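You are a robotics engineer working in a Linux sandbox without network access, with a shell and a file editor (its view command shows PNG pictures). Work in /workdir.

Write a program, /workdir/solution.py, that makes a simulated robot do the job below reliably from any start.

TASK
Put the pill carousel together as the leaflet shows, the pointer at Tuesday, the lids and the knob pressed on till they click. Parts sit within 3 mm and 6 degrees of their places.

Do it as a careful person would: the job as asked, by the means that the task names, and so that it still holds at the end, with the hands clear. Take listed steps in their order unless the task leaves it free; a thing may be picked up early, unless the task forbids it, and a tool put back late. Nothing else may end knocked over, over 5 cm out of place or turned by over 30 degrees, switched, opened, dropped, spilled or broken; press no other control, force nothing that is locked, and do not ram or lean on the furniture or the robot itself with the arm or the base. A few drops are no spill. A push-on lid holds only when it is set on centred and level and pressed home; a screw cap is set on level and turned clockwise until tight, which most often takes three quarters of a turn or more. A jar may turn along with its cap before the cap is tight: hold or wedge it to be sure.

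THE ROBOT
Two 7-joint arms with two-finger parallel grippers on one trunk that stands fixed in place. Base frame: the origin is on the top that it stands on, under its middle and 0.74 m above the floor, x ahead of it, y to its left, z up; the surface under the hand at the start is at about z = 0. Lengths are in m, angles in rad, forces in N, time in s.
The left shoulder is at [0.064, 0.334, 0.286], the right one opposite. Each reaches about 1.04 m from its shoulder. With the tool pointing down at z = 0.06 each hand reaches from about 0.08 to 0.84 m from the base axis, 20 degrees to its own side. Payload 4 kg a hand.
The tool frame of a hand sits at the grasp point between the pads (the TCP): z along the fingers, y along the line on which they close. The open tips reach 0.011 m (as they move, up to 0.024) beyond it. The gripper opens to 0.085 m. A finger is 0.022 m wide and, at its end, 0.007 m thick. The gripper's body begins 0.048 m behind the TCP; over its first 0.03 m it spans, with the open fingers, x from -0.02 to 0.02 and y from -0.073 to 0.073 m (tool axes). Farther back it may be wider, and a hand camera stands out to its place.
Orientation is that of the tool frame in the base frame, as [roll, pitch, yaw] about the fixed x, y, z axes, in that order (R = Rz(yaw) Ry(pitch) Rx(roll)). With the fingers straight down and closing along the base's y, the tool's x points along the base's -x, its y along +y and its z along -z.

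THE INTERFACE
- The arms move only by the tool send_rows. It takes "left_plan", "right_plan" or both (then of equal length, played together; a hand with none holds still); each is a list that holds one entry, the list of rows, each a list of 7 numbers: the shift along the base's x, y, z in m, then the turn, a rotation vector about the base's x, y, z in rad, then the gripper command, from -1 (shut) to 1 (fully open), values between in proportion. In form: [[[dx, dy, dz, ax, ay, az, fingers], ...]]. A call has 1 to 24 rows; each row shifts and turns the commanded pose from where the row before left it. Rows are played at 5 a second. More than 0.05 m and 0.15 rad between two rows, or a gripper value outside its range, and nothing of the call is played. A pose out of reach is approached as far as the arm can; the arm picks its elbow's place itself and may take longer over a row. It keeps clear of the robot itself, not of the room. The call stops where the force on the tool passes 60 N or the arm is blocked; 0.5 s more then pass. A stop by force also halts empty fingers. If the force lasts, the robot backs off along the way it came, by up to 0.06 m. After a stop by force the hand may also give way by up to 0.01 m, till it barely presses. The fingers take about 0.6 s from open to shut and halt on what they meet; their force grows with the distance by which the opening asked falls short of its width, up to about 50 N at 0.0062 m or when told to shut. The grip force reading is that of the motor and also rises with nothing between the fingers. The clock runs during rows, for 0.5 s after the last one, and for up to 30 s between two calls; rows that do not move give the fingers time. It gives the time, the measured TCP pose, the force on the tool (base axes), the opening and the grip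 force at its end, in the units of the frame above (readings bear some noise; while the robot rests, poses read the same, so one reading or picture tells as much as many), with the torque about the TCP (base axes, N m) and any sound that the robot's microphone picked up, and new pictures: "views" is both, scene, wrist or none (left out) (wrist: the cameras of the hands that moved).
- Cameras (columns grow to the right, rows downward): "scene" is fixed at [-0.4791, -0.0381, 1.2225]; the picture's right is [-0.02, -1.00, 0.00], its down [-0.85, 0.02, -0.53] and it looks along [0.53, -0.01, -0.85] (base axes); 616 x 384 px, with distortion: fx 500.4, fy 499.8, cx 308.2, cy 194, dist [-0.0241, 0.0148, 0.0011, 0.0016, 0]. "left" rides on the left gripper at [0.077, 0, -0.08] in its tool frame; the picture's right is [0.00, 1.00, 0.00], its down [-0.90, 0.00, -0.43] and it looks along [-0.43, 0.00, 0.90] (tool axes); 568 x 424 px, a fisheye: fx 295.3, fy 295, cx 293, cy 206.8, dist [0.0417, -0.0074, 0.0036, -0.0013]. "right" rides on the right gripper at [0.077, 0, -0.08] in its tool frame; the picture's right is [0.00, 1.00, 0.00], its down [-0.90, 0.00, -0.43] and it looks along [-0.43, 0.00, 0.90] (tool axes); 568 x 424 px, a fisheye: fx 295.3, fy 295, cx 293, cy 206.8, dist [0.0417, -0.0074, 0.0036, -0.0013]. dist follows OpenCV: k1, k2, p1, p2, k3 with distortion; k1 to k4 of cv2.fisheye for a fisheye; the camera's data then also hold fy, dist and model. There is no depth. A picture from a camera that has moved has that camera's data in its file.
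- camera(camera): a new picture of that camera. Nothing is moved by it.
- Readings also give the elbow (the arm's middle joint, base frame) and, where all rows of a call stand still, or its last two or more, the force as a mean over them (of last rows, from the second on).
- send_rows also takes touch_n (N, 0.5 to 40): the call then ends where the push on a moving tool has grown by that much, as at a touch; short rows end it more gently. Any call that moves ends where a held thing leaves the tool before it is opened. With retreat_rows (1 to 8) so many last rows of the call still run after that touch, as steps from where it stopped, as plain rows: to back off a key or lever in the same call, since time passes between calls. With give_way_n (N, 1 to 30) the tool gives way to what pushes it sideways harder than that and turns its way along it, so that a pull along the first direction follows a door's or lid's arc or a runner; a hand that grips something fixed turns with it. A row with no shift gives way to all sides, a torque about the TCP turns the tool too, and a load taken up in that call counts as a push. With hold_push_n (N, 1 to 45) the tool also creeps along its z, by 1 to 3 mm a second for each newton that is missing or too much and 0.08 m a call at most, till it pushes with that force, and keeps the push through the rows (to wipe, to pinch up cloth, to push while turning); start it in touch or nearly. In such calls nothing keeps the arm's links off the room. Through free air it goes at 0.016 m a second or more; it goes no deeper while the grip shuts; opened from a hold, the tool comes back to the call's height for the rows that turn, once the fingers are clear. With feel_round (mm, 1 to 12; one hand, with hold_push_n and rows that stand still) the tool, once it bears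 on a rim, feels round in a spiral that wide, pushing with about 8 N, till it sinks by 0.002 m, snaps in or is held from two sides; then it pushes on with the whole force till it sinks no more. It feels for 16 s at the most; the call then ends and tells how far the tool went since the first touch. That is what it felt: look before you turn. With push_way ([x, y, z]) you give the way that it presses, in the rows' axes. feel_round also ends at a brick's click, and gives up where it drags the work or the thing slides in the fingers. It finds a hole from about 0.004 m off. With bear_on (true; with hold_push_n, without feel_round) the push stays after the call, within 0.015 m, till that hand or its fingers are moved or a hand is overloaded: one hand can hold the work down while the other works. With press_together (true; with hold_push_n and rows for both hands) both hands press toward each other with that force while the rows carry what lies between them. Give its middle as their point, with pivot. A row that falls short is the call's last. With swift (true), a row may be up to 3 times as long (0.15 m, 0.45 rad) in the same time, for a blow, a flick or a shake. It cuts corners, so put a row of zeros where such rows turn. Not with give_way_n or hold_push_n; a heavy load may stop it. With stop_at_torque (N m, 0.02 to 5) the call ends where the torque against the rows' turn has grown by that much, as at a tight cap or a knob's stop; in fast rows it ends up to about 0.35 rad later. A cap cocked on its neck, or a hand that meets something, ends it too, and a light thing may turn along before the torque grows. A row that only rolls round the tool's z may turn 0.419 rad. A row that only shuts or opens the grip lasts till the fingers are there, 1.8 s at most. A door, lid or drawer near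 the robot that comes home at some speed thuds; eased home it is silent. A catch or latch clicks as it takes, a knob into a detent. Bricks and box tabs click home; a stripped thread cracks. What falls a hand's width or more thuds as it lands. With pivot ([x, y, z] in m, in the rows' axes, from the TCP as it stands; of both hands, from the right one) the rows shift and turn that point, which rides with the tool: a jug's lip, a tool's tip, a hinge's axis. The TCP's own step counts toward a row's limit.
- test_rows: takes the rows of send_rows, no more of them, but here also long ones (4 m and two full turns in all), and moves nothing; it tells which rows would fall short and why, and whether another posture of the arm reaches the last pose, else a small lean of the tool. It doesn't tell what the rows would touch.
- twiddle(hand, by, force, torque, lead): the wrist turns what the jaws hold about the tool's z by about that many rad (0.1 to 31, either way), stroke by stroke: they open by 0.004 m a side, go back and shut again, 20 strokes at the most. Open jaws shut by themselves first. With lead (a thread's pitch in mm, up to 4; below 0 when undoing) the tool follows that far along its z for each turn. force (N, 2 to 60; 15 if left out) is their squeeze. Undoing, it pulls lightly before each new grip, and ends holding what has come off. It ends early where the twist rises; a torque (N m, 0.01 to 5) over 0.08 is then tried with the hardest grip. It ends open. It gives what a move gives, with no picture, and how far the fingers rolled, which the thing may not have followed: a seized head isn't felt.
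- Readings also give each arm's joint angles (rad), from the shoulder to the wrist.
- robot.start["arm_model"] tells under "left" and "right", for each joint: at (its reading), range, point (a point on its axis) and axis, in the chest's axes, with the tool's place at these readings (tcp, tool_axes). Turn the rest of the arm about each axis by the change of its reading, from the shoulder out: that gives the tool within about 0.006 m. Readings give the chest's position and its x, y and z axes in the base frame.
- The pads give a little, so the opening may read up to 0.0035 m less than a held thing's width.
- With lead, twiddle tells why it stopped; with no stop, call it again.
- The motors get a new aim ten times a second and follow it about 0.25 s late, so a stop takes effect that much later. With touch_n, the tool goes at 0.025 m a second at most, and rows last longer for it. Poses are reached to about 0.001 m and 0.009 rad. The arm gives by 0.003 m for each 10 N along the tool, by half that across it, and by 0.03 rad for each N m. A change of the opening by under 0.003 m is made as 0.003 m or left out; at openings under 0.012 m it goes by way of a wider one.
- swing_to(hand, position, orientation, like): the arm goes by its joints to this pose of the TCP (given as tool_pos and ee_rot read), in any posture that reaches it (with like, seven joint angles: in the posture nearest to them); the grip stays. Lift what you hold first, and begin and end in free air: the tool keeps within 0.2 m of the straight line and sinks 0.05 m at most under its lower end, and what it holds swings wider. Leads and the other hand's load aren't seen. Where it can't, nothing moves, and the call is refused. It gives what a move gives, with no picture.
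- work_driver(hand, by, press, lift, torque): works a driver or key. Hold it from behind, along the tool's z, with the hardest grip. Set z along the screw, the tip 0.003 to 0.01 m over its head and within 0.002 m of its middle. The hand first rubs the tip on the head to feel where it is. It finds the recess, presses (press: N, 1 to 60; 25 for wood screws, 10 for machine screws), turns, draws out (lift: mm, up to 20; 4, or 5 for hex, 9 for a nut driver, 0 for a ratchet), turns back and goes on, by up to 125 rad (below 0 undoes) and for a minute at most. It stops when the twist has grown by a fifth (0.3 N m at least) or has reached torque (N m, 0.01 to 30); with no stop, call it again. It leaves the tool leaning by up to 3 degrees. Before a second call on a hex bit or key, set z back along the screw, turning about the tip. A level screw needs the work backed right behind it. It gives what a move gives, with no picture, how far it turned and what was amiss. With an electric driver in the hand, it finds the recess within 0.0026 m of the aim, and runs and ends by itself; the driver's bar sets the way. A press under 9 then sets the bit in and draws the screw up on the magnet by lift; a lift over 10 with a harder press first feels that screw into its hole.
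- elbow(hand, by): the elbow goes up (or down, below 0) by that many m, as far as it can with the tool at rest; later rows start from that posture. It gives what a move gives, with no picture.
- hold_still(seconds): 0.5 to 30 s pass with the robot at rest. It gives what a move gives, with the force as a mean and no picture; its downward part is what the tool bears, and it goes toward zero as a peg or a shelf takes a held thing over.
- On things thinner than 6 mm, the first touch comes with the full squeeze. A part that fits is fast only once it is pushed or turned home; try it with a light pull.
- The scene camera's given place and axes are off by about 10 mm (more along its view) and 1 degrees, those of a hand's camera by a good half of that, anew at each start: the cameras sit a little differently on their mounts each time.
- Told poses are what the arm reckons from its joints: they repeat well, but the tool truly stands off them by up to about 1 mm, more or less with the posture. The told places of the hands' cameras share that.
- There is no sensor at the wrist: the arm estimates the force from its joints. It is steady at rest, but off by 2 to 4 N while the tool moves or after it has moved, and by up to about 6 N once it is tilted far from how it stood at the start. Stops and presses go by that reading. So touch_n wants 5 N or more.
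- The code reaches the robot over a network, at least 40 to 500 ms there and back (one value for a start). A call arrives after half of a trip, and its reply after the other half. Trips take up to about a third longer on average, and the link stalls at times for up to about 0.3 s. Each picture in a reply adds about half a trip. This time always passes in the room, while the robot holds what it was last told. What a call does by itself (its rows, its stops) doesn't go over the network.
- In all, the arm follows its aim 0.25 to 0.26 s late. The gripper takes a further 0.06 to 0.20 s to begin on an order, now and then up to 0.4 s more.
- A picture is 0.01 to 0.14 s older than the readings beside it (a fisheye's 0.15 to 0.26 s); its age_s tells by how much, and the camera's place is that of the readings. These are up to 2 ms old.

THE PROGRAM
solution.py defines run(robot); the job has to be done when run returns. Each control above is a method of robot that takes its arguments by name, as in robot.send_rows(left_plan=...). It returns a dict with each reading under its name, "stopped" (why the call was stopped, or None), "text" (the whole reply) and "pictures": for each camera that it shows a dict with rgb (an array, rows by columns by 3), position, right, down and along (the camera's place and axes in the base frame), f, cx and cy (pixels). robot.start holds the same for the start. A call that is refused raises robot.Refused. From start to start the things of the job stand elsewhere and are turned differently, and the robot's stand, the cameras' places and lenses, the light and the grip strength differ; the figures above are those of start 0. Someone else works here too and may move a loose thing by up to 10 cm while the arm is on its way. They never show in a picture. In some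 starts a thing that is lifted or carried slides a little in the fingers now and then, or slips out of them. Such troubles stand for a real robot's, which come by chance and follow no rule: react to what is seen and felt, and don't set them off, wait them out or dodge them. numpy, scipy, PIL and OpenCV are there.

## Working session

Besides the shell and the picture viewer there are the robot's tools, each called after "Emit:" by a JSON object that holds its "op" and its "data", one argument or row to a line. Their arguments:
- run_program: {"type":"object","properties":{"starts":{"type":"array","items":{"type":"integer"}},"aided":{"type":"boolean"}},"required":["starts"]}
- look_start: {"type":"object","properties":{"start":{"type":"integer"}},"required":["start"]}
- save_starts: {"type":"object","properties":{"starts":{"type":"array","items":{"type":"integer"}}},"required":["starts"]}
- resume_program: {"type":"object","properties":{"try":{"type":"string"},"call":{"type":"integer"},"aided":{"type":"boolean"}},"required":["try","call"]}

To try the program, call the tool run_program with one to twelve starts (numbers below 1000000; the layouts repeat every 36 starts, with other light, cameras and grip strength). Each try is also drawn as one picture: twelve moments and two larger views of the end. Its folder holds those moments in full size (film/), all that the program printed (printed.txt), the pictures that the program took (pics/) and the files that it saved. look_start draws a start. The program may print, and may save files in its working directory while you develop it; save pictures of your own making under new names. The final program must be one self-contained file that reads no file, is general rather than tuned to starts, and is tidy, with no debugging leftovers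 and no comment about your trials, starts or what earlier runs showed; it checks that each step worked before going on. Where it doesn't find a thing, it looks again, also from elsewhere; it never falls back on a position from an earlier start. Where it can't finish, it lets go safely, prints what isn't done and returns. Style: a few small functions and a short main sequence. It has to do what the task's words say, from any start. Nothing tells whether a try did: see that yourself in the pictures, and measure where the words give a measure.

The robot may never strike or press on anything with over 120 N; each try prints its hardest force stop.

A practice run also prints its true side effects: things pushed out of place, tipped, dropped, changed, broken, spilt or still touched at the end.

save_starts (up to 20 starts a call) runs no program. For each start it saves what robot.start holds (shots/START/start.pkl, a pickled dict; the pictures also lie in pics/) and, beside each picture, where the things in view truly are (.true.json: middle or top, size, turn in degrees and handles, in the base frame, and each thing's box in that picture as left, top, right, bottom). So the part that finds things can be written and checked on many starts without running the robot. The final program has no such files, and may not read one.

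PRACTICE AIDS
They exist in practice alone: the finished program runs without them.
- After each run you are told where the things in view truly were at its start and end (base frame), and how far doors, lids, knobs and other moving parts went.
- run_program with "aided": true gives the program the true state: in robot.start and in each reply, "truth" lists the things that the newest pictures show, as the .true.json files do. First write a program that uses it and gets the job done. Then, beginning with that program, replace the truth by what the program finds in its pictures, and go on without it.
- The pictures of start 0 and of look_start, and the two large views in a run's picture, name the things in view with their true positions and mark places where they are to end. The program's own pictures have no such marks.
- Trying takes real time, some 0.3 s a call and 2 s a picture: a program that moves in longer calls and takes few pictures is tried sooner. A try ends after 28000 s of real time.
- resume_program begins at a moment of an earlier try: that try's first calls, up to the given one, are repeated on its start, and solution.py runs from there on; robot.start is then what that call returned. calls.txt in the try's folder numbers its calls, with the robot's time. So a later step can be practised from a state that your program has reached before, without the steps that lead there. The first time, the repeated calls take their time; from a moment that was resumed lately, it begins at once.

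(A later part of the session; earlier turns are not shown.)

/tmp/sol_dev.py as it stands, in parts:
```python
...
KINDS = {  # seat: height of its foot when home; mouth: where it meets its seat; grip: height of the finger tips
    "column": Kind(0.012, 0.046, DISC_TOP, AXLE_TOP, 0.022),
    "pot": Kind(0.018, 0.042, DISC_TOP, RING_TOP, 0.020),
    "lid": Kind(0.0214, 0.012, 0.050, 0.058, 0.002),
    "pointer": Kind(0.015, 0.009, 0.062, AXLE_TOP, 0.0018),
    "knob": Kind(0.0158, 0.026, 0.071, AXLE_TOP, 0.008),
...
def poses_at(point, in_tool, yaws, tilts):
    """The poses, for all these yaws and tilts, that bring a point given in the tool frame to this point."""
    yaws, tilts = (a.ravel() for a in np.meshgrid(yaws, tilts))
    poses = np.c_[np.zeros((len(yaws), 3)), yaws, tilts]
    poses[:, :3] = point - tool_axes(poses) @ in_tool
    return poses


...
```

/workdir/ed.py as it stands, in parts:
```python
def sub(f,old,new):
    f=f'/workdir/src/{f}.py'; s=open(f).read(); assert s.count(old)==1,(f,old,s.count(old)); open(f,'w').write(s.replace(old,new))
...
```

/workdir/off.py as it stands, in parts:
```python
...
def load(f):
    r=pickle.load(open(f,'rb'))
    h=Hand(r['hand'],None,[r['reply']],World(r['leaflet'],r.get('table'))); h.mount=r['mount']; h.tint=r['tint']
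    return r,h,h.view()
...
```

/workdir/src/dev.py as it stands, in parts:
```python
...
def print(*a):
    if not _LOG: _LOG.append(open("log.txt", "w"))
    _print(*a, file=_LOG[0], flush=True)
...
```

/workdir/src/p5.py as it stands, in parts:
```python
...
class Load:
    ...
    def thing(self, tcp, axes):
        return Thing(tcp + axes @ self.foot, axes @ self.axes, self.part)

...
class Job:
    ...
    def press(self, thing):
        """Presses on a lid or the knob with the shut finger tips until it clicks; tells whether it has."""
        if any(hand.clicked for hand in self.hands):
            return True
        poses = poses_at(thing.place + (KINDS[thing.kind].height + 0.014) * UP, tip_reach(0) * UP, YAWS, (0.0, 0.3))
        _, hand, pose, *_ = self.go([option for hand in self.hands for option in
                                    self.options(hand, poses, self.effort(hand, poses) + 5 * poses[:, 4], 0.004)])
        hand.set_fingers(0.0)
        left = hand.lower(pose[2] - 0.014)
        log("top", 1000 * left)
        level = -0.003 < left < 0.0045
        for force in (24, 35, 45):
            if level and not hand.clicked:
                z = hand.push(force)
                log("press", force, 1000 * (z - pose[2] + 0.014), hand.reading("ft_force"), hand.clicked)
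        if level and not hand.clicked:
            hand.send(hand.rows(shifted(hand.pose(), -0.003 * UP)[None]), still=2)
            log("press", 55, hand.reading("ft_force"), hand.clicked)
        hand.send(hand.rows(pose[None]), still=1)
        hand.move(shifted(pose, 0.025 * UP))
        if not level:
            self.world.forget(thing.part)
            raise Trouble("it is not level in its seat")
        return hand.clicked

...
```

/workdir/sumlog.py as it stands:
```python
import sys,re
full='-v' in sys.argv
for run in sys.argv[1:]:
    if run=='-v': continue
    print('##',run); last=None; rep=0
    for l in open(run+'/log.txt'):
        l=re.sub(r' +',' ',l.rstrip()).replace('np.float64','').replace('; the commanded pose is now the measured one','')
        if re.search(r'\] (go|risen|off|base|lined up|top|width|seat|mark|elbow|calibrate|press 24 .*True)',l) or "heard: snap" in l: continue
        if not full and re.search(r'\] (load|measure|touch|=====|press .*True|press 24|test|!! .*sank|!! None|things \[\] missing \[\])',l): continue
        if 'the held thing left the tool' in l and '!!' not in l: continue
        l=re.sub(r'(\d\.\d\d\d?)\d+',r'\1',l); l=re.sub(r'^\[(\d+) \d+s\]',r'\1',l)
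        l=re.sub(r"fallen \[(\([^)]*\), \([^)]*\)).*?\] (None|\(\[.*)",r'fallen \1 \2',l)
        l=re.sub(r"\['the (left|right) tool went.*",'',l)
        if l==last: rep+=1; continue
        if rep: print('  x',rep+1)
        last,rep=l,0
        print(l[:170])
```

Emit:
{"op": "run_program", "data": {
  "starts": [48,49,50,51,52,53,54,55,56,57,58,59],
  "aided": true
}}

```text
start 48: the program ran to its end; ended at 747 s after 539 calls; force stops 0; side effects: none; picture: runs/025_start48/film.png
truly, at the start (base frame, m): carousel base middle [0.229, 0.109, 0.04], turned -10.0 degrees; red pill pot middle [0.369, 0.305, 0.021], turned -17.0 degrees; orange pill pot middle [0.405, 0.194, 0.021], turned 149.0 degrees; yellow pill pot middle [0.387, 0.406, 0.021], turned -5.0 degrees; green pill pot middle [0.176, 0.568, 0.021], turned 110.0 degrees; blue pill pot middle [0.163, 0.417, 0.021], turned 141.0 degrees; purple pill pot middle [0.343, 0.582, 0.021], turned -126.0 degrees; pink pill pot middle [0.292, 0.334, 0.021], turned -37.0 degrees; grey column middle [0.46, 0.096, 0.023], turned 178.0 degrees; black pointer middle [0.329, -0.338, 0.005], turned -85.0 degrees; red lid middle [0.227, -0.203, 0.006], turned -37.0 degrees; orange lid middle [0.411, -0.068, 0.006], turned -80.0 degrees; yellow lid middle [0.288, -0.073, 0.006], turned -44.0 degrees; green lid middle [0.378, -0.277, 0.006], turned -158.0 degrees; blue lid middle [0.138, -0.123, 0.006], turned 137.0 degrees; purple lid middle [0.446, -0.13, 0.006], turned -90.0 degrees
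truly, at the end (base frame, m): carousel base middle [0.229, 0.109, 0.04], turned -10.0 degrees; red pill pot middle [0.295, 0.112, 0.037], turned -61.0 degrees; orange pill pot middle [0.272, 0.06, 0.037], turned 103.0 degrees; yellow pill pot middle [0.218, 0.044, 0.037], turned -64.0 degrees; green pill pot middle [0.171, 0.077, 0.037], turned -23.0 degrees; blue pill pot middle [0.168, 0.134, 0.037], turned 6.0 degrees; purple pill pot middle [0.211, 0.173, 0.037], turned 174.0 degrees; pink pill pot middle [0.266, 0.162, 0.037], turned -68.0 degrees; grey column middle [0.228, 0.109, 0.039], turned 148.0 degrees; black pointer middle [0.226, 0.093, 0.067], turned -11.0 degrees; red lid middle [0.295, 0.112, 0.056], turned -21.0 degrees; orange lid middle [0.272, 0.06, 0.056], turned 9.0 degrees; yellow lid middle [0.218, 0.044, 0.056], turned -29.0 degrees; green lid middle [0.171, 0.077, 0.056], turned -100.0 degrees; blue lid middle [0.168, 0.134, 0.056], turned 137.0 degrees; purple lid middle [0.211, 0.173, 0.056], turned -39.0 degrees
real 774 cpu 35

start 49: the program ran to its end; ended at 721 s after 532 calls; force stops 0; side effects: none; picture: runs/025_start49/film.png
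truly, at the start (base frame, m): carousel base middle [0.289, 0.123, 0.04], turned -85.0 degrees; red pill pot middle [0.293, 0.373, 0.021], turned -46.0 degrees; orange pill pot middle [0.227, 0.356, 0.021], turned -140.0 degrees; yellow pill pot middle [0.375, 0.43, 0.021], turned 28.0 degrees; green pill pot middle [0.319, 0.283, 0.021], turned -76.0 degrees; blue pill pot middle [0.452, 0.228, 0.021], turned 161.0 degrees; purple pill pot middle [0.293, 0.534, 0.021], turned 20.0 degrees; pink pill pot middle [0.249, 0.283, 0.021], turned 167.0 degrees; grey column middle [0.517, 0.304, 0.023], turned -44.0 degrees; black pointer middle [0.353, -0.261, 0.005], turned 160.0 degrees; red lid middle [0.154, -0.173, 0.006], turned -148.0 degrees; orange lid middle [0.444, -0.036, 0.006], turned -3.0 degrees; yellow lid middle [0.309, -0.065, 0.006], turned 115.0 degrees; green lid middle [0.261, -0.153, 0.006], turned -4.0 degrees; blue lid middle [0.168, -0.061, 0.006], turned 104.0 degrees; purple lid middle [0.384, -0.174, 0.006], turned -81.0 degrees
truly, at the end (base frame, m): carousel base middle [0.289, 0.122, 0.04], turned -85.0 degrees; red pill pot middle [0.309, 0.058, 0.037], turned -106.0 degrees; orange pill pot middle [0.252, 0.067, 0.037], turned 160.0 degrees; yellow pill pot middle [0.224, 0.116, 0.037], turned -64.0 degrees; green pill pot middle [0.244, 0.17, 0.037], turned -106.0 degrees; blue pill pot middle [0.299, 0.187, 0.037], turned -169.0 degrees; purple pill pot middle [0.346, 0.155, 0.037], turned -58.0 degrees; pink pill pot middle [0.351, 0.098, 0.037], turned 91.0 degrees; grey column middle [0.289, 0.121, 0.039], turned -95.0 degrees; black pointer middle [0.274, 0.12, 0.067], turned -85.0 degrees; red lid middle [0.309, 0.058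, 0.056], turned -119.0 degrees; orange lid middle [0.252, 0.067, 0.056], turned -94.0 degrees; yellow lid middle [0.224, 0.116, 0.058], turned 160.0 degrees; green lid middle [0.244, 0.17, 0.056], turned 80.0 degrees; blue lid middle [0.299, 0.187, 0.056], turned 74.0 degrees; purple lid middle [0.346, 0.155, 0.056], turned -21.0 degrees
real 775 cpu 34

start 50: the program ran to its end; ended at 1003 s after 668 calls; force stops 0; side effects: none; picture: runs/025_start50/film.png
truly, at the start (base frame, m): carousel base middle [0.265, 0.028, 0.04], turned -93.0 degrees; red pill pot middle [0.297, 0.367, 0.021], turned -86.0 degrees; orange pill pot middle [0.372, 0.255, 0.021], turned -149.0 degrees; yellow pill pot middle [0.299, 0.438, 0.021], turned 109.0 degrees; green pill pot middle [0.403, 0.376, 0.021], turned -118.0 degrees; blue pill pot middle [0.433, 0.015, 0.021], turned -33.0 degrees; purple pill pot middle [0.149, 0.198, 0.021], turned 83.0 degrees; pink pill pot middle [0.587, 0.313, 0.021], turned 118.0 degrees; grey column middle [0.236, 0.32, 0.023], turned 109.0 degrees; black pointer middle [0.504, -0.345, 0.005], turned -134.0 degrees; red lid middle [0.125, -0.189, 0.006], turned -56.0 degrees; orange lid middle [0.438, -0.146, 0.006], turned -17.0 degrees; yellow lid middle [0.345, -0.128, 0.006], turned -89.0 degrees; green lid middle [0.341, -0.403, 0.006], turned -55.0 degrees; blue lid middle [0.226, -0.133, 0.006], turned -66.0 degrees; purple lid middle [0.289, -0.21, 0.006], turned 20.0 degrees
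truly, at the end (base frame, m): carousel base middle [0.265, 0.028, 0.04], turned -93.0 degrees; red pill pot middle [0.276, -0.037, 0.037], turned -161.0 degrees; orange pill pot middle [0.221, -0.02, 0.037], turned -180.0 degrees; yellow pill pot middle [0.199, 0.032, 0.037], turned 19.0 degrees; green pill pot middle [0.227, 0.082, 0.037], turned -162.0 degrees; blue pill pot middle [0.283, 0.091, 0.037], turned -17.0 degrees; purple pill pot middle [0.326, 0.053, 0.037], turned 54.0 degrees; pink pill pot middle [0.323, -0.004, 0.037], turned 14.0 degrees; grey column middle [0.265, 0.028, 0.039], turned 96.0 degrees; black pointer middle [0.249, 0.029, 0.067], turned -93.0 degrees; red lid middle [0.276, -0.037, 0.056], turned -11.0 degrees; orange lid middle [0.221, -0.02, 0.056], turned 60.0 degrees; yellow lid middle [0.199, 0.032, 0.056], turned 1.0 degrees; green lid middle [0.227, 0.082, 0.056], turned 69.0 degrees; blue lid middle [0.283, 0.091, 0.056], turned 24.0 degrees; purple lid middle [0.326, 0.053, 0.056], turned 70.0 degrees
real 1057 cpu 66

start 51: the program ran to its end; ended at 932 s after 603 calls; force stops 0; side effects: none; picture: runs/025_start51/film.png
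truly, at the start (base frame, m): carousel base middle [0.333, -0.008, 0.04], turned 1.0 degrees; red pill pot middle [0.169, 0.317, 0.021], turned 89.0 degrees; orange pill pot middle [0.341, 0.207, 0.021], turned 53.0 degrees; yellow pill pot middle [0.428, 0.145, 0.021], turned 154.0 degrees; green pill pot middle [0.275, 0.32, 0.021], turned 92.0 degrees; blue pill pot middle [0.161, 0.156, 0.021], turned 154.0 degrees; purple pill pot middle [0.372, 0.464, 0.021], turned 64.0 degrees; pink pill pot middle [0.519, 0.314, 0.021], turned -73.0 degrees; grey column middle [0.488, 0.431, 0.023], turned 90.0 degrees; black pointer middle [0.464, -0.403, 0.005], turned -125.0 degrees; red lid middle [0.263, -0.254, 0.006], turned -75.0 degrees; orange lid middle [0.404, -0.167, 0.006], turned -101.0 degrees; yellow lid middle [0.313, -0.177, 0.006], turned -93.0 degrees; green lid middle [0.472, -0.296, 0.006], turned 51.0 degrees; blue lid middle [0.151, -0.051, 0.006], turned -125.0 degrees; purple lid middle [0.398, -0.235, 0.006], turned -103.0 degrees
truly, at the end (base frame, m): carousel base middle [0.333, -0.008, 0.04], turned 1.0 degrees; red pill pot middle [0.397, 0.008, 0.037], turned 45.0 degrees; orange pill pot middle [0.386, -0.048, 0.037], turned 22.0 degrees; yellow pill pot middle [0.336, -0.074, 0.037], turned -147.0 degrees; green pill pot middle [0.283, -0.051, 0.037], turned 17.0 degrees; blue pill pot middle [0.269, 0.005, 0.037], turned 93.0 degrees; purple pill pot middle [0.303, 0.05, 0.037], turned -12.0 degrees; pink pill pot middle [0.361, 0.052, 0.037], turned -114.0 degrees; grey column middle [0.334, -0.008, 0.039], turned 31.0 degrees; black pointer middle [0.334, -0.024, 0.067], turned 2.0 degrees; red lid middle [0.397, 0.008, 0.056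], turned -30.0 degrees; orange lid middle [0.386, -0.048, 0.056], turned -162.0 degrees; yellow lid middle [0.336, -0.074, 0.056], turned -33.0 degrees; green lid middle [0.283, -0.051, 0.056], turned 112.0 degrees; blue lid middle [0.269, 0.005, 0.056], turned -94.0 degrees; purple lid middle [0.303, 0.05, 0.056], turned -60.0 degrees
real 922 cpu 53

start 52: the program ran to its end; ended at 881 s after 547 calls; force stops 0; side effects: none; picture: runs/025_start52/film.png
truly, at the start (base frame, m): carousel base middle [0.266, 0.029, 0.04], turned -88.0 degrees; red pill pot middle [0.458, 0.008, 0.021], turned 62.0 degrees; orange pill pot middle [0.442, 0.25, 0.021], turned 135.0 degrees; yellow pill pot middle [0.498, 0.388, 0.021], turned -24.0 degrees; green pill pot middle [0.307, 0.38, 0.021], turned 53.0 degrees; blue pill pot middle [0.388, 0.185, 0.021], turned 0.0 degrees; purple pill pot middle [0.134, 0.198, 0.021], turned -75.0 degrees; pink pill pot middle [0.381, 0.475, 0.021], turned 102.0 degrees; grey column middle [0.309, 0.181, 0.023], turned 21.0 degrees; black pointer middle [0.491, -0.309, 0.005], turned 65.0 degrees; red lid middle [0.166, -0.246, 0.006], turned -73.0 degrees; orange lid middle [0.436, -0.096, 0.006], turned -56.0 degrees; yellow lid middle [0.273, -0.172, 0.006], turned -85.0 degrees; green lid middle [0.334, -0.324, 0.006], turned 15.0 degrees; blue lid middle [0.173, -0.123, 0.006], turned -96.0 degrees; purple lid middle [0.359, -0.199, 0.006], turned -159.0 degrees
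truly, at the end (base frame, m): carousel base middle [0.266, 0.029, 0.04], turned -88.0 degrees; red pill pot middle [0.283, -0.035, 0.037], turned 32.0 degrees; orange pill pot middle [0.227, -0.024, 0.037], turned 90.0 degrees; yellow pill pot middle [0.2, 0.027, 0.037], turned -98.0 degrees; green pill pot middle [0.223, 0.079, 0.037], turned -37.0 degrees; blue pill pot middle [0.278, 0.094, 0.037], turned 15.0 degrees; purple pill pot middle [0.324, 0.06, 0.037], turned -105.0 degrees; pink pill pot middle [0.327, 0.003, 0.037], turned 12.0 degrees; grey column middle [0.266, 0.029, 0.039], turned 22.0 degrees; black pointer middle [0.25, 0.029, 0.067], turned -88.0 degrees; red lid middle [0.283, -0.035, 0.056], turned -29.0 degrees; orange lid middle [0.227, -0.024, 0.056], turned -147.0 degrees; yellow lid middle [0.2, 0.027, 0.056], turned -55.0 degrees; green lid middle [0.223, 0.079, 0.056], turned 120.0 degrees; blue lid middle [0.278, 0.094, 0.056], turned -7.0 degrees; purple lid middle [0.324, 0.06, 0.056], turned -130.0 degrees
real 895 cpu 39

start 53: the program ran to its end; ended at 791 s after 500 calls; force stops 0; side effects: none; picture: runs/025_start53/film.png
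truly, at the start (base frame, m): carousel base middle [0.302, 0.143, 0.04], turned -179.0 degrees; red pill pot middle [0.253, 0.455, 0.021], turned 78.0 degrees; orange pill pot middle [0.501, 0.417, 0.021], turned -150.0 degrees; yellow pill pot middle [0.357, 0.375, 0.021], turned -8.0 degrees; green pill pot middle [0.28, 0.343, 0.021], turned 134.0 degrees; blue pill pot middle [0.433, 0.295, 0.021], turned 8.0 degrees; purple pill pot middle [0.171, 0.407, 0.021], turned 82.0 degrees; pink pill pot middle [0.442, 0.605, 0.021], turned -8.0 degrees; grey column middle [0.436, 0.541, 0.023], turned -18.0 degrees; black pointer middle [0.442, -0.207, 0.005], turned 14.0 degrees; red lid middle [0.104, -0.03, 0.006], turned 43.0 degrees; orange lid middle [0.431, -0.027, 0.006], turned -31.0 degrees; yellow lid middle [0.35, -0.043, 0.006], turned -38.0 degrees; green lid middle [0.406, -0.324, 0.006], turned 0.0 degrees; blue lid middle [0.2, -0.069, 0.006], turned -5.0 degrees; purple lid middle [0.339, -0.167, 0.006], turned -74.0 degrees
truly, at the end (base frame, m): carousel base middle [0.302, 0.143, 0.04], turned -179.0 degrees; red pill pot middle [0.238, 0.127, 0.037], turned 63.0 degrees; orange pill pot middle [0.251, 0.183, 0.037], turned -165.0 degrees; yellow pill pot middle [0.302, 0.209, 0.037], turned -38.0 degrees; green pill pot middle [0.353, 0.185, 0.037], turned 120.0 degrees; blue pill pot middle [0.367, 0.129, 0.037], turned -51.0 degrees; purple pill pot middle [0.331, 0.084, 0.037], turned 4.0 degrees; pink pill pot middle [0.275, 0.083, 0.037], turned -97.0 degrees; grey column middle [0.302, 0.143, 0.039], turned -78.0 degrees; black pointer middle [0.302, 0.159, 0.067], turned -179.0 degrees; red lid middle [0.238, 0.127, 0.056], turned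 -32.0 degrees; orange lid middle [0.251, 0.183, 0.056], turned 59.0 degrees; yellow lid middle [0.302, 0.209, 0.056], turned -18.0 degrees; green lid middle [0.353, 0.185, 0.056], turned 61.0 degrees; blue lid middle [0.367, 0.129, 0.056], turned 84.0 degrees; purple lid middle [0.331, 0.084, 0.056], turned 1.0 degrees
real 810 cpu 23

start 54: the program ran to its end; ended at 863 s after 536 calls; force stops 0; side effects: none; picture: runs/025_start54/film.png
truly, at the start (base frame, m): carousel base middle [0.263, -0.086, 0.04], turned -94.0 degrees; red pill pot middle [0.281, 0.175, 0.021], turned 113.0 degrees; orange pill pot middle [0.264, 0.101, 0.021], turned 165.0 degrees; yellow pill pot middle [0.234, 0.272, 0.021], turned -64.0 degrees; green pill pot middle [0.381, 0.357, 0.021], turned -34.0 degrees; blue pill pot middle [0.469, 0.047, 0.021], turned -128.0 degrees; purple pill pot middle [0.147, 0.117, 0.021], turned -178.0 degrees; pink pill pot middle [0.309, 0.291, 0.021], turned -71.0 degrees; grey column middle [0.412, 0.026, 0.023], turned -4.0 degrees; black pointer middle [0.483, -0.364, 0.005], turned -56.0 degrees; red lid middle [0.047, -0.225, 0.006], turned 122.0 degrees; orange lid middle [0.43, -0.211, 0.006], turned -157.0 degrees; yellow lid middle [0.277, -0.261, 0.006], turned 136.0 degrees; green lid middle [0.344, -0.468, 0.006], turned 14.0 degrees; blue lid middle [0.158, -0.263, 0.006], turned -12.0 degrees; purple lid middle [0.358, -0.248, 0.006], turned -110.0 degrees
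truly, at the end (base frame, m): carousel base middle [0.263, -0.086, 0.04], turned -94.0 degrees; red pill pot middle [0.274, -0.15, 0.037], turned 84.0 degrees; orange pill pot middle [0.219, -0.134, 0.037], turned 135.0 degrees; yellow pill pot middle [0.197, -0.082, 0.037], turned -34.0 degrees; green pill pot middle [0.226, -0.031, 0.037], turned -92.0 degrees; blue pill pot middle [0.282, -0.022, 0.037], turned -128.0 degrees; purple pill pot middle [0.325, -0.06, 0.037], turned -178.0 degrees; pink pill pot middle [0.321, -0.118, 0.037], turned -162.0 degrees; grey column middle [0.263, -0.085, 0.039], turned -5.0 degrees; black pointer middle [0.248, -0.084, 0.067], turned -94.0 degrees; red lid middle [0.274, -0.15, 0.056], turned 152.0 degrees; orange lid middle [0.219, -0.134, 0.056], turned -142.0 degrees; yellow lid middle [0.197, -0.082, 0.056], turned 46.0 degrees; green lid middle [0.226, -0.031, 0.056], turned 134.0 degrees; blue lid middle [0.282, -0.022, 0.056], turned 47.0 degrees; purple lid middle [0.325, -0.06, 0.056], turned -48.0 degrees
real 873 cpu 33

start 55: the program ran to its end; ended at 896 s after 607 calls; force stops 0; side effects: none; picture: runs/025_start55/film.png
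truly, at the start (base frame, m): carousel base middle [0.3, 0.02, 0.04], turned -90.0 degrees; red pill pot middle [0.205, 0.402, 0.021], turned -137.0 degrees; orange pill pot middle [0.304, 0.208, 0.021], turned 22.0 degrees; yellow pill pot middle [0.365, 0.392, 0.021], turned 148.0 degrees; green pill pot middle [0.372, 0.476, 0.021], turned -59.0 degrees; blue pill pot middle [0.38, 0.237, 0.021], turned 146.0 degrees; purple pill pot middle [0.215, 0.246, 0.021], turned -127.0 degrees; pink pill pot middle [0.068, 0.178, 0.021], turned -174.0 degrees; grey column middle [0.186, 0.323, 0.023], turned -105.0 degrees; black pointer middle [0.491, -0.27, 0.005], turned -162.0 degrees; red lid middle [0.092, -0.234, 0.006], turned 85.0 degrees; orange lid middle [0.412, -0.19, 0.006], turned 23.0 degrees; yellow lid middle [0.322, -0.137, 0.006], turned -91.0 degrees; green lid middle [0.453, -0.388, 0.006], turned -76.0 degrees; blue lid middle [0.186, -0.188, 0.006], turned 67.0 degrees; purple lid middle [0.316, -0.232, 0.006], turned 50.0 degrees
truly, at the end (base frame, m): carousel base middle [0.3, 0.02, 0.04], turned -90.0 degrees; red pill pot middle [0.315, -0.044, 0.037], turned -167.0 degrees; orange pill pot middle [0.259, -0.032, 0.037], turned -8.0 degrees; yellow pill pot middle [0.234, 0.02, 0.037], turned 59.0 degrees; green pill pot middle [0.259, 0.072, 0.037], turned 134.0 degrees; blue pill pot middle [0.315, 0.084, 0.037], turned 70.0 degrees; purple pill pot middle [0.36, 0.049, 0.037], turned 173.0 degrees; pink pill pot middle [0.36, -0.008, 0.037], turned 140.0 degrees; grey column middle [0.3, 0.02, 0.039], turned -127.0 degrees; black pointer middle [0.284, 0.021, 0.067], turned -91.0 degrees; red lid middle [0.315, -0.044, 0.056],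 turned 40.0 degrees; orange lid middle [0.259, -0.032, 0.056], turned 84.0 degrees; yellow lid middle [0.234, 0.02, 0.056], turned 15.0 degrees; green lid middle [0.259, 0.072, 0.056], turned 44.0 degrees; blue lid middle [0.315, 0.084, 0.056], turned 21.0 degrees; purple lid middle [0.36, 0.049, 0.056], turned 108.0 degrees
real 929 cpu 52

start 56: the program ran to its end; ended at 767 s after 487 calls; force stops 0; side effects: none; picture: runs/025_start56/film.png
truly, at the start (base frame, m): carousel base middle [0.286, 0.164, 0.04], turned -9.0 degrees; red pill pot middle [0.559, 0.48, 0.021], turned -119.0 degrees; orange pill pot middle [0.122, 0.446, 0.021], turned 112.0 degrees; yellow pill pot middle [0.201, 0.365, 0.021], turned 132.0 degrees; green pill pot middle [0.356, 0.378, 0.021], turned -131.0 degrees; blue pill pot middle [0.458, 0.518, 0.021], turned 129.0 degrees; purple pill pot middle [0.378, 0.449, 0.021], turned -9.0 degrees; pink pill pot middle [0.285, 0.398, 0.021], turned 88.0 degrees; grey column middle [0.435, 0.348, 0.023], turned -52.0 degrees; black pointer middle [0.497, -0.299, 0.005], turned -44.0 degrees; red lid middle [0.256, -0.182, 0.006], turned 1.0 degrees; orange lid middle [0.445, -0.01, 0.006], turned 27.0 degrees; yellow lid middle [0.287, -0.071, 0.006], turned -80.0 degrees; green lid middle [0.425, -0.188, 0.006], turned 161.0 degrees; blue lid middle [0.088, -0.044, 0.006], turned -93.0 degrees; purple lid middle [0.366, -0.072, 0.006], turned -71.0 degrees
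truly, at the end (base frame, m): carousel base middle [0.286, 0.164, 0.04], turned -10.0 degrees; red pill pot middle [0.353, 0.168, 0.037], turned 165.0 degrees; orange pill pot middle [0.329, 0.114, 0.037], turned 21.0 degrees; yellow pill pot middle [0.275, 0.099, 0.037], turned 102.0 degrees; green pill pot middle [0.228, 0.133, 0.037], turned -159.0 degrees; blue pill pot middle [0.225, 0.189, 0.037], turned 39.0 degrees; purple pill pot middle [0.267, 0.227, 0.037], turned -54.0 degrees; pink pill pot middle [0.324, 0.218, 0.037], turned 74.0 degrees; grey column middle [0.286, 0.164, 0.039], turned -97.0 degrees; black pointer middle [0.283, 0.148, 0.067], turned -10.0 degrees; red lid middle [0.353, 0.168, 0.056], turned 16.0 degrees; orange lid middle [0.329, 0.114, 0.056], turned 103.0 degrees; yellow lid middle [0.275, 0.099, 0.056], turned -65.0 degrees; green lid middle [0.228, 0.133, 0.056], turned -155.0 degrees; blue lid middle [0.225, 0.189, 0.056], turned -32.0 degrees; purple lid middle [0.267, 0.227, 0.056], turned -41.0 degrees
real 783 cpu 24

start 57: the program ran to its end; ended at 893 s after 571 calls; force stops 0; side effects: none; picture: runs/025_start57/film.png
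truly, at the start (base frame, m): carousel base middle [0.3, 0.02, 0.04], turned -90.0 degrees; red pill pot middle [0.2, 0.197, 0.021], turned -20.0 degrees; orange pill pot middle [0.458, -0.017, 0.021], turned 49.0 degrees; yellow pill pot middle [0.423, 0.456, 0.021], turned -177.0 degrees; green pill pot middle [0.149, 0.279, 0.021], turned 83.0 degrees; blue pill pot middle [0.267, 0.297, 0.021], turned -149.0 degrees; purple pill pot middle [0.318, 0.213, 0.021], turned 155.0 degrees; pink pill pot middle [0.223, 0.407, 0.021], turned -176.0 degrees; grey column middle [0.409, 0.3, 0.023], turned -141.0 degrees; black pointer middle [0.512, -0.235, 0.005], turned -113.0 degrees; red lid middle [0.041, -0.204, 0.006], turned 127.0 degrees; orange lid middle [0.276, -0.225, 0.006], turned -68.0 degrees; yellow lid middle [0.31, -0.146, 0.006], turned 40.0 degrees; green lid middle [0.399, -0.335, 0.006], turned -177.0 degrees; blue lid middle [0.158, -0.192, 0.006], turned -156.0 degrees; purple lid middle [0.404, -0.224, 0.006], turned -52.0 degrees
truly, at the end (base frame, m): carousel base middle [0.3, 0.021, 0.04], turned -90.0 degrees; red pill pot middle [0.316, -0.044, 0.037], turned -34.0 degrees; orange pill pot middle [0.259, -0.031, 0.037], turned 79.0 degrees; yellow pill pot middle [0.234, 0.021, 0.037], turned 93.0 degrees; green pill pot middle [0.259, 0.072, 0.037], turned -12.0 degrees; blue pill pot middle [0.315, 0.085, 0.037], turned -134.0 degrees; purple pill pot middle [0.359, 0.049, 0.037], turned 140.0 degrees; pink pill pot middle [0.36, -0.008, 0.037], turned 50.0 degrees; grey column middle [0.3, 0.021, 0.039], turned 174.0 degrees; black pointer middle [0.285, 0.021, 0.067], turned -91.0 degrees; red lid middle [0.316, -0.044, 0.056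], turned -127.0 degrees; orange lid middle [0.259, -0.031, 0.056], turned -53.0 degrees; yellow lid middle [0.234, 0.021, 0.056], turned 10.0 degrees; green lid middle [0.259, 0.072, 0.056], turned -87.0 degrees; blue lid middle [0.315, 0.085, 0.056], turned -36.0 degrees; purple lid middle [0.359, 0.049, 0.056], turned -21.0 degrees
real 911 cpu 45

start 58: the program ran to its end; ended at 661 s after 470 calls; force stops 0; side effects: none; picture: runs/025_start58/film.png
truly, at the start (base frame, m): carousel base middle [0.3, -0.08, 0.04], turned -90.0 degrees; red pill pot middle [0.445, 0.27, 0.021], turned -42.0 degrees; orange pill pot middle [0.489, 0.187, 0.021], turned -96.0 degrees; yellow pill pot middle [0.119, 0.091, 0.021], turned 171.0 degrees; green pill pot middle [0.272, 0.192, 0.021], turned 42.0 degrees; blue pill pot middle [0.447, -0.021, 0.021], turned -143.0 degrees; purple pill pot middle [0.15, -0.036, 0.021], turned -61.0 degrees; pink pill pot middle [0.293, 0.399, 0.021], turned -79.0 degrees; grey column middle [0.417, 0.115, 0.023], turned -7.0 degrees; black pointer middle [0.474, -0.446, 0.005], turned 96.0 degrees; red lid middle [0.23, -0.353, 0.006], turned -93.0 degrees; orange lid middle [0.437, -0.257, 0.006], turned -107.0 degrees; yellow lid middle [0.309, -0.277, 0.006], turned -49.0 degrees; green lid middle [0.294, -0.439, 0.006], turned -171.0 degrees; blue lid middle [0.113, -0.202, 0.006], turned 34.0 degrees; purple lid middle [0.363, -0.395, 0.006], turned -20.0 degrees
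truly, at the end (base frame, m): carousel base middle [0.3, -0.08, 0.04], turned -90.0 degrees; red pill pot middle [0.315, -0.145, 0.037], turned -102.0 degrees; orange pill pot middle [0.259, -0.131, 0.037], turned -141.0 degrees; yellow pill pot middle [0.234, -0.08, 0.037], turned 111.0 degrees; green pill pot middle [0.259, -0.028, 0.037], turned 27.0 degrees; blue pill pot middle [0.315, -0.016, 0.037], turned -174.0 degrees; pink pill pot middle [0.36, -0.109, 0.037], turned 86.0 degrees; grey column middle [0.3, -0.08, 0.039], turned -6.0 degrees; black pointer middle [0.284, -0.08, 0.067], turned -90.0 degrees; red lid middle [0.315, -0.145, 0.056], turned -63.0 degrees; orange lid middle [0.259, -0.131, 0.056], turned -47.0 degrees; yellow lid middle [0.234, -0.08, 0.056], turned -4.0 degrees; green lid middle [0.259, -0.028, 0.056], turned -110.0 degrees; blue lid middle [0.315, -0.016, 0.056], turned 168.0 degrees; purple lid middle [0.359, -0.052, 0.056], turned 71.0 degrees; pink lid middle [0.36, -0.109, 0.056], turned 153.0 degrees
real 689 cpu 24

start 59: the program ran to its end; ended at 1187 s after 763 calls; force stops 0; side effects: none; picture: runs/025_start59/film.png
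truly, at the start (base frame, m): carousel base middle [0.19, 0.051, 0.04], turned 0.0 degrees; red pill pot middle [0.348, 0.427, 0.021], turned -98.0 degrees; orange pill pot middle [0.418, 0.331, 0.021], turned 5.0 degrees; yellow pill pot middle [0.53, 0.434, 0.021], turned -132.0 degrees; green pill pot middle [0.232, 0.285, 0.021], turned 75.0 degrees; blue pill pot middle [0.444, 0.23, 0.021], turned 26.0 degrees; purple pill pot middle [0.423, 0.432, 0.021], turned 144.0 degrees; pink pill pot middle [0.189, 0.388, 0.021], turned -89.0 degrees; grey column middle [0.241, 0.212, 0.023], turned 98.0 degrees; black pointer middle [0.493, -0.303, 0.005], turned -143.0 degrees; red lid middle [0.13, -0.218, 0.006], turned 14.0 degrees; orange lid middle [0.42, -0.241, 0.006], turned -88.0 degrees; yellow lid middle [0.348, -0.164, 0.006], turned -137.0 degrees; green lid middle [0.376, -0.359, 0.006], turned -42.0 degrees; blue lid middle [0.141, -0.106, 0.006], turned 150.0 degrees; purple lid middle [0.221, -0.237, 0.006], turned -110.0 degrees
truly, at the end (base frame, m): carousel base middle [0.19, 0.051, 0.04], turned 0.0 degrees; red pill pot middle [0.255, 0.065, 0.037], turned 97.0 degrees; orange pill pot middle [0.242, 0.01, 0.037], turned -55.0 degrees; yellow pill pot middle [0.19, -0.015, 0.037], turned -110.0 degrees; green pill pot middle [0.138, 0.008, 0.037], turned 91.0 degrees; purple pill pot middle [0.161, 0.11, 0.037], turned 64.0 degrees; pink pill pot middle [0.219, 0.11, 0.037], turned -134.0 degrees; grey column middle [0.19, 0.051, 0.039], turned 98.0 degrees; black pointer middle [0.19, 0.035, 0.067], turned 1.0 degrees; red lid middle [0.255, 0.065, 0.056], turned -68.0 degrees; orange lid middle [0.242, 0.01, 0.056], turned -103.0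 degrees; yellow lid middle [0.19, -0.015, 0.056], turned -77.0 degrees; green lid middle [0.138, 0.008, 0.056], turned 138.0 degrees; blue lid middle [0.126, 0.065, 0.056], turned -180.0 degrees; purple lid middle [0.161, 0.11, 0.056], turned -171.0 degrees; pink lid middle [0.219, 0.11, 0.056], turned 179.0 degrees
real 1226 cpu 124
```

```bash
cd /workdir; python3 sumlog.py runs/025_start* | grep -v " pointer \[" | cut -c1-130; for d in runs/025_start*; do echo -n "$(grep -c 'heard: snap' $d/log.txt) "; done; echo; awk '/===== lid yellow/{f=1} /===== lid orange/{f=0} f' runs/025_start49/log.txt | grep -v "] test" | cut -c1-220
```

```text
## runs/025_start48
white knob: it has slipped in the fingers
502 fallen (0.65, 3), (0.64, 2) None
502 located 0.646 [ 0.271 -0.087 0.011] [ 0. -0. 1.]
## runs/025_start49
424 FELL ('pointer', 'black') r 0.29 z 0.12
424 !! stopped in row 6 (right hand): the held thing left the tool ['heard: thud']
449 fallen (0.85, 176), (0.85, 176) ([0.25, -0.19, 0.00], [0.0, 0.00], -133.0, 0)
449 located 0.849 [ 0.257 -0.197 0.004] [0. 0. 1.]
510 turned 0.024 [ -0.041 0.03 0.527 -6286.52 -3. ] [-0.3 2.9 5.1]
524 turned 0.024 [ -0.156 0.000 -0.472 -6279.022 -2. ] [-1.2 2.7 1.5]
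## runs/025_start50
433 FELL ('pointer', 'black') r 0.45 z 0.12
433 !! stopped in row 4 (right hand): the held thing left the tool []
452 fallen (0.86, 178), (0.86, 2) ([0.52, -0.36, 0.00], [0.0, 0.00], 159.0, 180)
452 located 0.862 [ 0.526 -0.361 0.003] [-0. 0. -1.]
460 FELL ('pointer', 'black') r 0.46 z 0.11
460 !! stopped in row 4 (right hand): the held thing left the tool []
480 fallen (0.82, 2), (0.82, 179) ([0.52, -0.35, 0.00], [0.0, 0.00], 133.0, 180)
480 located 0.818 [ 0.525 -0.354 0.003] [-0. 0. -1.]
519 fallen (0.81, 176), (0.8, 4) ([0.21, 0.35, 0.00], [0.0, 0.00], -178.0, 180)
519 located 0.80 [0.209 0.359 0.004] [-0. 0. -1.]
566 fallen (0.83, 89), (0.77, 90) ([0.19, -0.23, 0.01], [-0.00, 0.03], -28.0, 90)
566 located 0.829 [ 0.193 -0.237 0.011] [-0.468 -0.883 0.016]
609 fallen (0.64, 173), (0.63, 7) ([0.34, -0.32, 0.00], [0.0, 0.00], 101.0, 0)
609 located 0.643 [ 0.342 -0.320 0.003] [0. 0. 1.]
## runs/025_start51
pink pot: the fingers missed it
210 fallen (0.5, 7), (0.48, 6) ([0.58, 0.29, 0.02], [0.0, 0.04], -73.0, 0)
210 located 0.499 [0.588 0.289 0.019] [ 0. -0. 1.]
226 fallen (0.57, 4), (0.57, 176) ([0.58, 0.29, 0.02], [0.0, 0.04], -73.0, 0)
226 located 0.569 [0.586 0.290 0.022] [0. 0. 1.]
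236 FELL ('pot', 'pink') r 0.16 z 0.10
236 !! stopped in row 4 (left hand): the held thing left the tool []
253 fallen (0.8, 89), (0.8, 90) ([0.37, 0.17, 0.01], [-0.00, 0.03], -114.0, 90)
253 located 0.804 [0.379 0.179 0.018] [ 0.916 -0.400 0.009]
291 fallen (0.62, 2), (0.61, 178) ([0.33, -0.36, 0.02], [0.0, 0.04], -144.0, 0)
291 located 0.616 [ 0.330 -0.36 0.019] [0. 0. 1.]
## runs/025_start52
yellow pot: the fingers missed it
163 fallen (0.84, 179), (0.84, 1) ([0.56, 0.37, 0.02], [0.0, 0.04], -24.0, 0)
163 located 0.844 [0.570 0.376 0.020] [ 0. -0. 1.]
178 fallen (0.87, 1), (0.87, 179) ([0.56, 0.37, 0.02], [0.0, 0.04], -24.0, 0)
178 located 0.872 [0.570 0.376 0.020] [0. 0. 1.]
## runs/025_start53
## runs/025_start54
85 things [('grey', 'column', [-0.08, 0.07], (0.9))] missing []
green pot: it is not where it was
377 FELL ('lid', 'pink') r 0.20 z 0.10
377 !! stopped in row 7 (right hand): the held thing left the tool []
393 fallen (0.9, 1), (0.89, 178) None
393 located 0.897 [ 0.315 -0.334 0.005] [ 0. -0. 1.]
## runs/025_start55
59 things [('grey', 'column', [-0.07, 0.09], (0.6))] missing []
95 FELL ('pot', 'green') r 0.22 z 0.10
95 !! stopped in row 11 (left hand): the held thing left the tool []
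110 fallen (0.78, 90), (0.75, 90) ([0.3, 0.32, 0.01], [-0.00, 0.04], -136.0, 90)
110 located 0.78 [0.299 0.32 0.018] [ 0.692 -0.721 0.001]
123 fallen (0.92, 89), (0.91, 90) ([0.3, 0.32, 0.01], [-0.00, 0.04], -136.0, 90)
123 located 0.921 [0.299 0.323 0.018] [-0.70 0.709 -0.022]
144 swing [ 1.16 0.98 -0.21 1.93 2.76 0.88 -2.84] [ 0.36 -0.08 0.07 1.76 0.00 1.45 -0.25] [0.031 0.346 0.704]
162 fallen (0.86, 89), (0.86, 90) ([0.34, -0.39, 0.01], [-0.00, 0.03], 28.0, 90)
162 located 0.86 [ 0.346 -0.394 0.018] [ 0.473 -0.880 0.012]
196 fallen (0.82, 2), (0.82, 178) ([0.33, -0.35, 0.02], [0.0, 0.04], 59.0, 0)
196 located 0.817 [ 0.333 -0.358 0.020] [0. 0. 1.]
## runs/025_start56
## runs/025_start57
green pot: the fingers missed it
117 fallen (0.76, 178), (0.74, 2) ([0.21, 0.35, 0.02], [0.0, 0.04], 79.0, 0)
117 located 0.757 [0.212 0.351 0.020] [ 0. -0. 1.]
130 fallen (0.76, 1), (0.76, 179) ([0.21, 0.35, 0.02], [0.0, 0.04], 79.0, 0)
130 located 0.760 [0.212 0.350 0.020] [0. 0. 1.]
150 feel [-2.142 1.279 -0.597] [-0.1 -0.5 3.7] 
green lid: it is not where it was
  x 2
308 fallen (0.85, 2), (0.84, 178) ([0.39, -0.33, 0.00], [0.0, 0.01], -177.0, 0)
308 located 0.845 [ 0.398 -0.334 0.005] [ 0. -0. 1.]
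## runs/025_start58
green lid: it has to be taken another way
## runs/025_start59
59 things [('grey', 'column', [-0.01, -0.36], (0.8))] missing []
113 FELL ('pot', 'yellow') r 0.22 z 0.10
113 !! stopped in row 6 (left hand): the held thing left the tool []
128 fallen (0.95, 92), (0.94, 89) ([0.49, 0.13, 0.01], [-0.00, 0.04], -84.0, 90)
128 located 0.953 [0.496 0.133 0.018] [ 0.993 0.104 -0.035]
143 fallen (0.97, 91), (0.97, 89) ([0.49, 0.13, 0.01], [-0.00, 0.04], -84.0, 90)
143 located 0.965 [0.496 0.133 0.018] [ 0.99 0.108 -0.014]
166 swing [ 0.67 0.51 -0.44 1.78 -2.63 -0.80 2.02] [ 0.25 -0.07 -0.03 1.75 -0.00 1.45 -0.70] [0.032 0.343 0.704]
180 fallen (0.81, 2), (0.78, 1) ([0.41, -0.05, 0.02], [0.0, 0.04], -161.0, 0)
180 located 0.808 [ 0.410 -0.052 0.020] [0. 0. 1.]
543 FELL ('knob', 'white') r 0.20 z 0.23
543 !! stopped in row 7 (left hand): the held thing left the tool ['heard: thud']
559 fallen (0.27, 78), (0.26, 72) None
559 located 0.265 [0.287 0.036 0.020] [-0.011 0.977 0.211]
589 fallen (0.2, 113), (0.19, 101) None
589 located 0.19 [0.205 0.143 0.017] [-0.857 -0.328 -0.395]
607 fallen (0.28, 26), (0.25, 157) None
607 located 0.28 [0.520 0.178 0.016] [0.407 0.161 0.898]
625 fallen (0.51, 97), (0.29, 16) None
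625 located 0.514 [0.523 0.182 0.016] [-0.046 -0.992 -0.115]
655 fallen (0.31, 33), (0.29, 115) None
655 located 0.307 [0.423 0.159 0.014] [-0.477 0.248 0.842]
673 fallen (0.51, 95), (0.26, 28) None
673 located 0.505 [0.420 0.163 0.016] [ 0.015 -0.996 -0.08 ]
690 fallen (0.27, 54), (0.25, 144) None
690 located 0.266 [0.422 0.16 0.020] [-0.734 0.339 0.587]
714 swing [ 0.57 0.53 -0.47 1.76 -2.81 -0.71 2.98] [ 0.25 -0.07 -0.04 1.76 -0.00 1.45 0.14] [0.028 0.342 0.704]
732 fallen (0.59, 3), (0.42, 24) None
732 located 0.589 [ 0.393 -0.118 0.012] [0. 0. 1.]
8 8 8 8 8 8 8 8 8 8 8 8 
[264 362s] ===== lid yellow
[265 362s] go left 0.0319 [ 0.3091 -0.066   0.0941  0.2618  0.    ] 0.1249
[267 366s] measure [ 0.3096 -0.0663  0.    ] [-0.0003  0.0004 -0.    ] 0.9655 ([0.309, -0.065, 0.006], [0.0, 0.012], 115.0, 0)
[267 366s] mark 1 0.911 1.0 0.1928
[270 370s] width 0.0422 0.0388 19.2 [-0.1377 -0.6612  0.0186]
[272 372s] go left 2.0547 [0.2061 0.0851 0.0981 1.0472 0.    ] 0.0988
[274 375s] load [ 0.3043  0.     24.1009] [-0.4419 -1.0713  0.    ] -0.0 1.0 [0.2, 0.2, 24.2, 0]
[274 375s] base [0.2904 0.1216 0.     3.2298] 0.6818
[277 378s] lined up 1 [ 0.2194 -0.0909  4.9016]
[278 381s] touch [ 0.6194 -0.2909  1.1016] [0.  0.1 1.8]
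[281 383s] go left 0.0336 [0.2243 0.1158 0.0996 1.0472 0.    ] 0.0999
[284 388s] !! stopped in row 7 (left hand): the force on the tool changed by as much as was asked; the commanded pose now lies on the row's line, as far along as the tool got ['heard: snap']
[284 388s] top 1.7473
```

```bash
cd /workdir && cat > t73.py <<'E'
import pickle,glob,sys
for run in sorted(sum((glob.glob(f'runs/{a}_start*') for a in sys.argv[1:]),[])):
    T={}
    for f in sorted(glob.glob(run+'/view*.pkl'))[-2:]:
        for t in pickle.load(open(f,'rb'))['reply'].get('truth',[]): T[t['name']]=t
    print(run[5:],[(k,t['foot_top_z'],t['tilt']) for k,t in T.items() if 'lid' in k and (t['foot_top_z'][1]>.0625 or t['tilt']>0) or 'knob' in k])
E
python3 t73.py 024 025; awk '/===== lid yellow/{f=1} /===== lid orange/{f=0} f' runs/024_start38/log.txt | grep  "touch\|top\|press\|snap" | cut -c1-200;  awk '/===== lid green/{f=1} /===== lid yellow/{f=0} f' runs/024_start43/log.txt | grep  "touch\|top\|press\|snap" | cut -c1-200; echo; grep -h "snap" runs/02[45]_*/log.txt | grep -c "stopped in row"; grep -h "\] press" runs/02[45]_*/log.txt | awk '{print $4, $NF}' | sort | uniq -c
```

```text
024_start36 []
024_start37 []
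024_start38 [('yellow lid', [0.051, 0.064], 1)]
024_start39 []
024_start40 []
024_start41 []
024_start42 []
024_start43 [('green lid', [0.051, 0.063], 0)]
024_start44 []
024_start45 []
024_start46 []
024_start47 []
025_start48 []
025_start49 [('yellow lid', [0.051, 0.064], 2)]
025_start50 []
025_start51 []
025_start52 []
025_start53 []
025_start54 []
025_start55 []
025_start56 []
025_start57 []
025_start58 []
025_start59 []
[311 474s] touch [0.0569 1.3455 1.2965] [-1.2 -0.3 -0.8]
[317 481s] !! stopped in row 7 (right hand): the force on the tool changed by as much as was asked; the commanded pose now lies on the row's line, as far along as the tool got ['heard: snap']
[317 481s] top 1.8473
[321 521s] touch [0.1332 0.4294 1.2992] [-0.2 -0.2  0.8]
[327 529s] !! stopped in row 7 (right hand): the force on the tool changed by as much as was asked; the commanded pose now lies on the row's line, as far along as the tool got ['heard: snap']
[327 529s] top 1.6473

11
     53 24 False
    128 24 True
     53 35 True
```

```bash
cd /workdir && python3 - <<'E'
from ed import *
sub('p5','''        if any(hand.clicked for hand in self.hands):
            return True
        poses = poses_at(thing.place + (KINDS''','''        clicked = any(hand.clicked for hand in self.hands)
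        poses = poses_at(thing.place + (KINDS''')
E
grep -n "def press" -A32 src/p5.py; cat ed.py; cat t19.py | head -20
```

```text
418:    def press(self, thing):
419-        """Presses on a lid or the knob with the shut finger tips until it clicks; tells whether it has."""
420-        clicked = any(hand.clicked for hand in self.hands)
421-        poses = poses_at(thing.place + (KINDS[thing.kind].height + 0.014) * UP, tip_reach(0) * UP, YAWS, (0.0, 0.3))
422-        _, hand, pose, *_ = self.go([option for hand in self.hands for option in
423-                                    self.options(hand, poses, self.effort(hand, poses) + 5 * poses[:, 4], 0.004)])
424-        hand.set_fingers(0.0)
425-        left = hand.lower(pose[2] - 0.014)
426-        log("top", 1000 * left)
427-        level = -0.003 < left < 0.0045
428-        for force in (24, 35, 45):
429-            if level and not hand.clicked:
430-                z = hand.push(force)
431-                log("press", force, 1000 * (z - pose[2] + 0.014), hand.reading("ft_force"), hand.clicked)
432-        if level and not hand.clicked:
433-            hand.send(hand.rows(shifted(hand.pose(), -0.003 * UP)[None]), still=2)
434-            log("press", 55, hand.reading("ft_force"), hand.clicked)
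435-        hand.send(hand.rows(pose[None]), still=1)
436-        hand.move(shifted(pose, 0.025 * UP))
437-        if not level:
438-            self.world.forget(thing.part)
439-            raise Trouble("it is not level in its seat")
440-        return hand.clicked
441-
442-    def do(self, part):
443-        """Does whatever a part needs next, until it is in place."""
444-        world = self.world
445-        self.failures, self.last_place = 0, world.seat_of(*part)
446-        for hand in self.hands:
447-            hand.clicked = False
448-        for _ in range(24):
449-            try:
450-                self.free_hands()
def sub(f,old,new):
    f=f'/workdir/src/{f}.py'; s=open(f).read(); assert s.count(old)==1,(f,old,s.count(old)); open(f,'w').write(s.replace(old,new))
def between(f,a,b,new):
    f=f'/workdir/src/{f}.py'; s=open(f).read(); i=s.index(a); j=s.index(b,i); open(f,'w').write(s[:i]+new+s[j:])
exec(open('off.py').read())
import sys
def tile(f,c,half=70,size=280):
    r,h,v=load(f); p=v.pixels(np.array(c)).astype(int); x0,y0=np.clip(p-half,0,v.size-2*half)
    return cv2.resize(show.rgb(v)[y0:y0+2*half,x0:x0+2*half],(size,size),interpolation=cv2.INTER_CUBIC)
def vf(run,n): return glob.glob(f'runs/{run}/view{n:04d}?.pkl')[0]
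def loc(run,n):
    d=pickle.load(open(f'runs/{run}/locate{n:04d}.pkl','rb')); return d,[f'runs/{run}/{x}' for x in d['views']]
if __name__=='__main__':
    R='012_start6'
    a=[tile(vf(R,323),(.19,-.392,.006)),tile(vf(R,329),(.19,-.392,.006)),tile(vf(R,336),(.29,-.105,.07),110),tile(vf(R,326),(.19,-.392,.006),40)]
    b=[tile(f,(.306,-.091,.06)) for f in loc(R,361)[1]]
    c=[tile(f,(.323,-.155,.006),45) for f in loc('012_start3',320)[1]]
    d=[tile(f,(.329,.272,.006),45) for f in loc('012_start3',453)[1]]
    cv2.imwrite('v/a.png',np.vstack([np.hstack(x) for x in (a,b,c,d)]))
```

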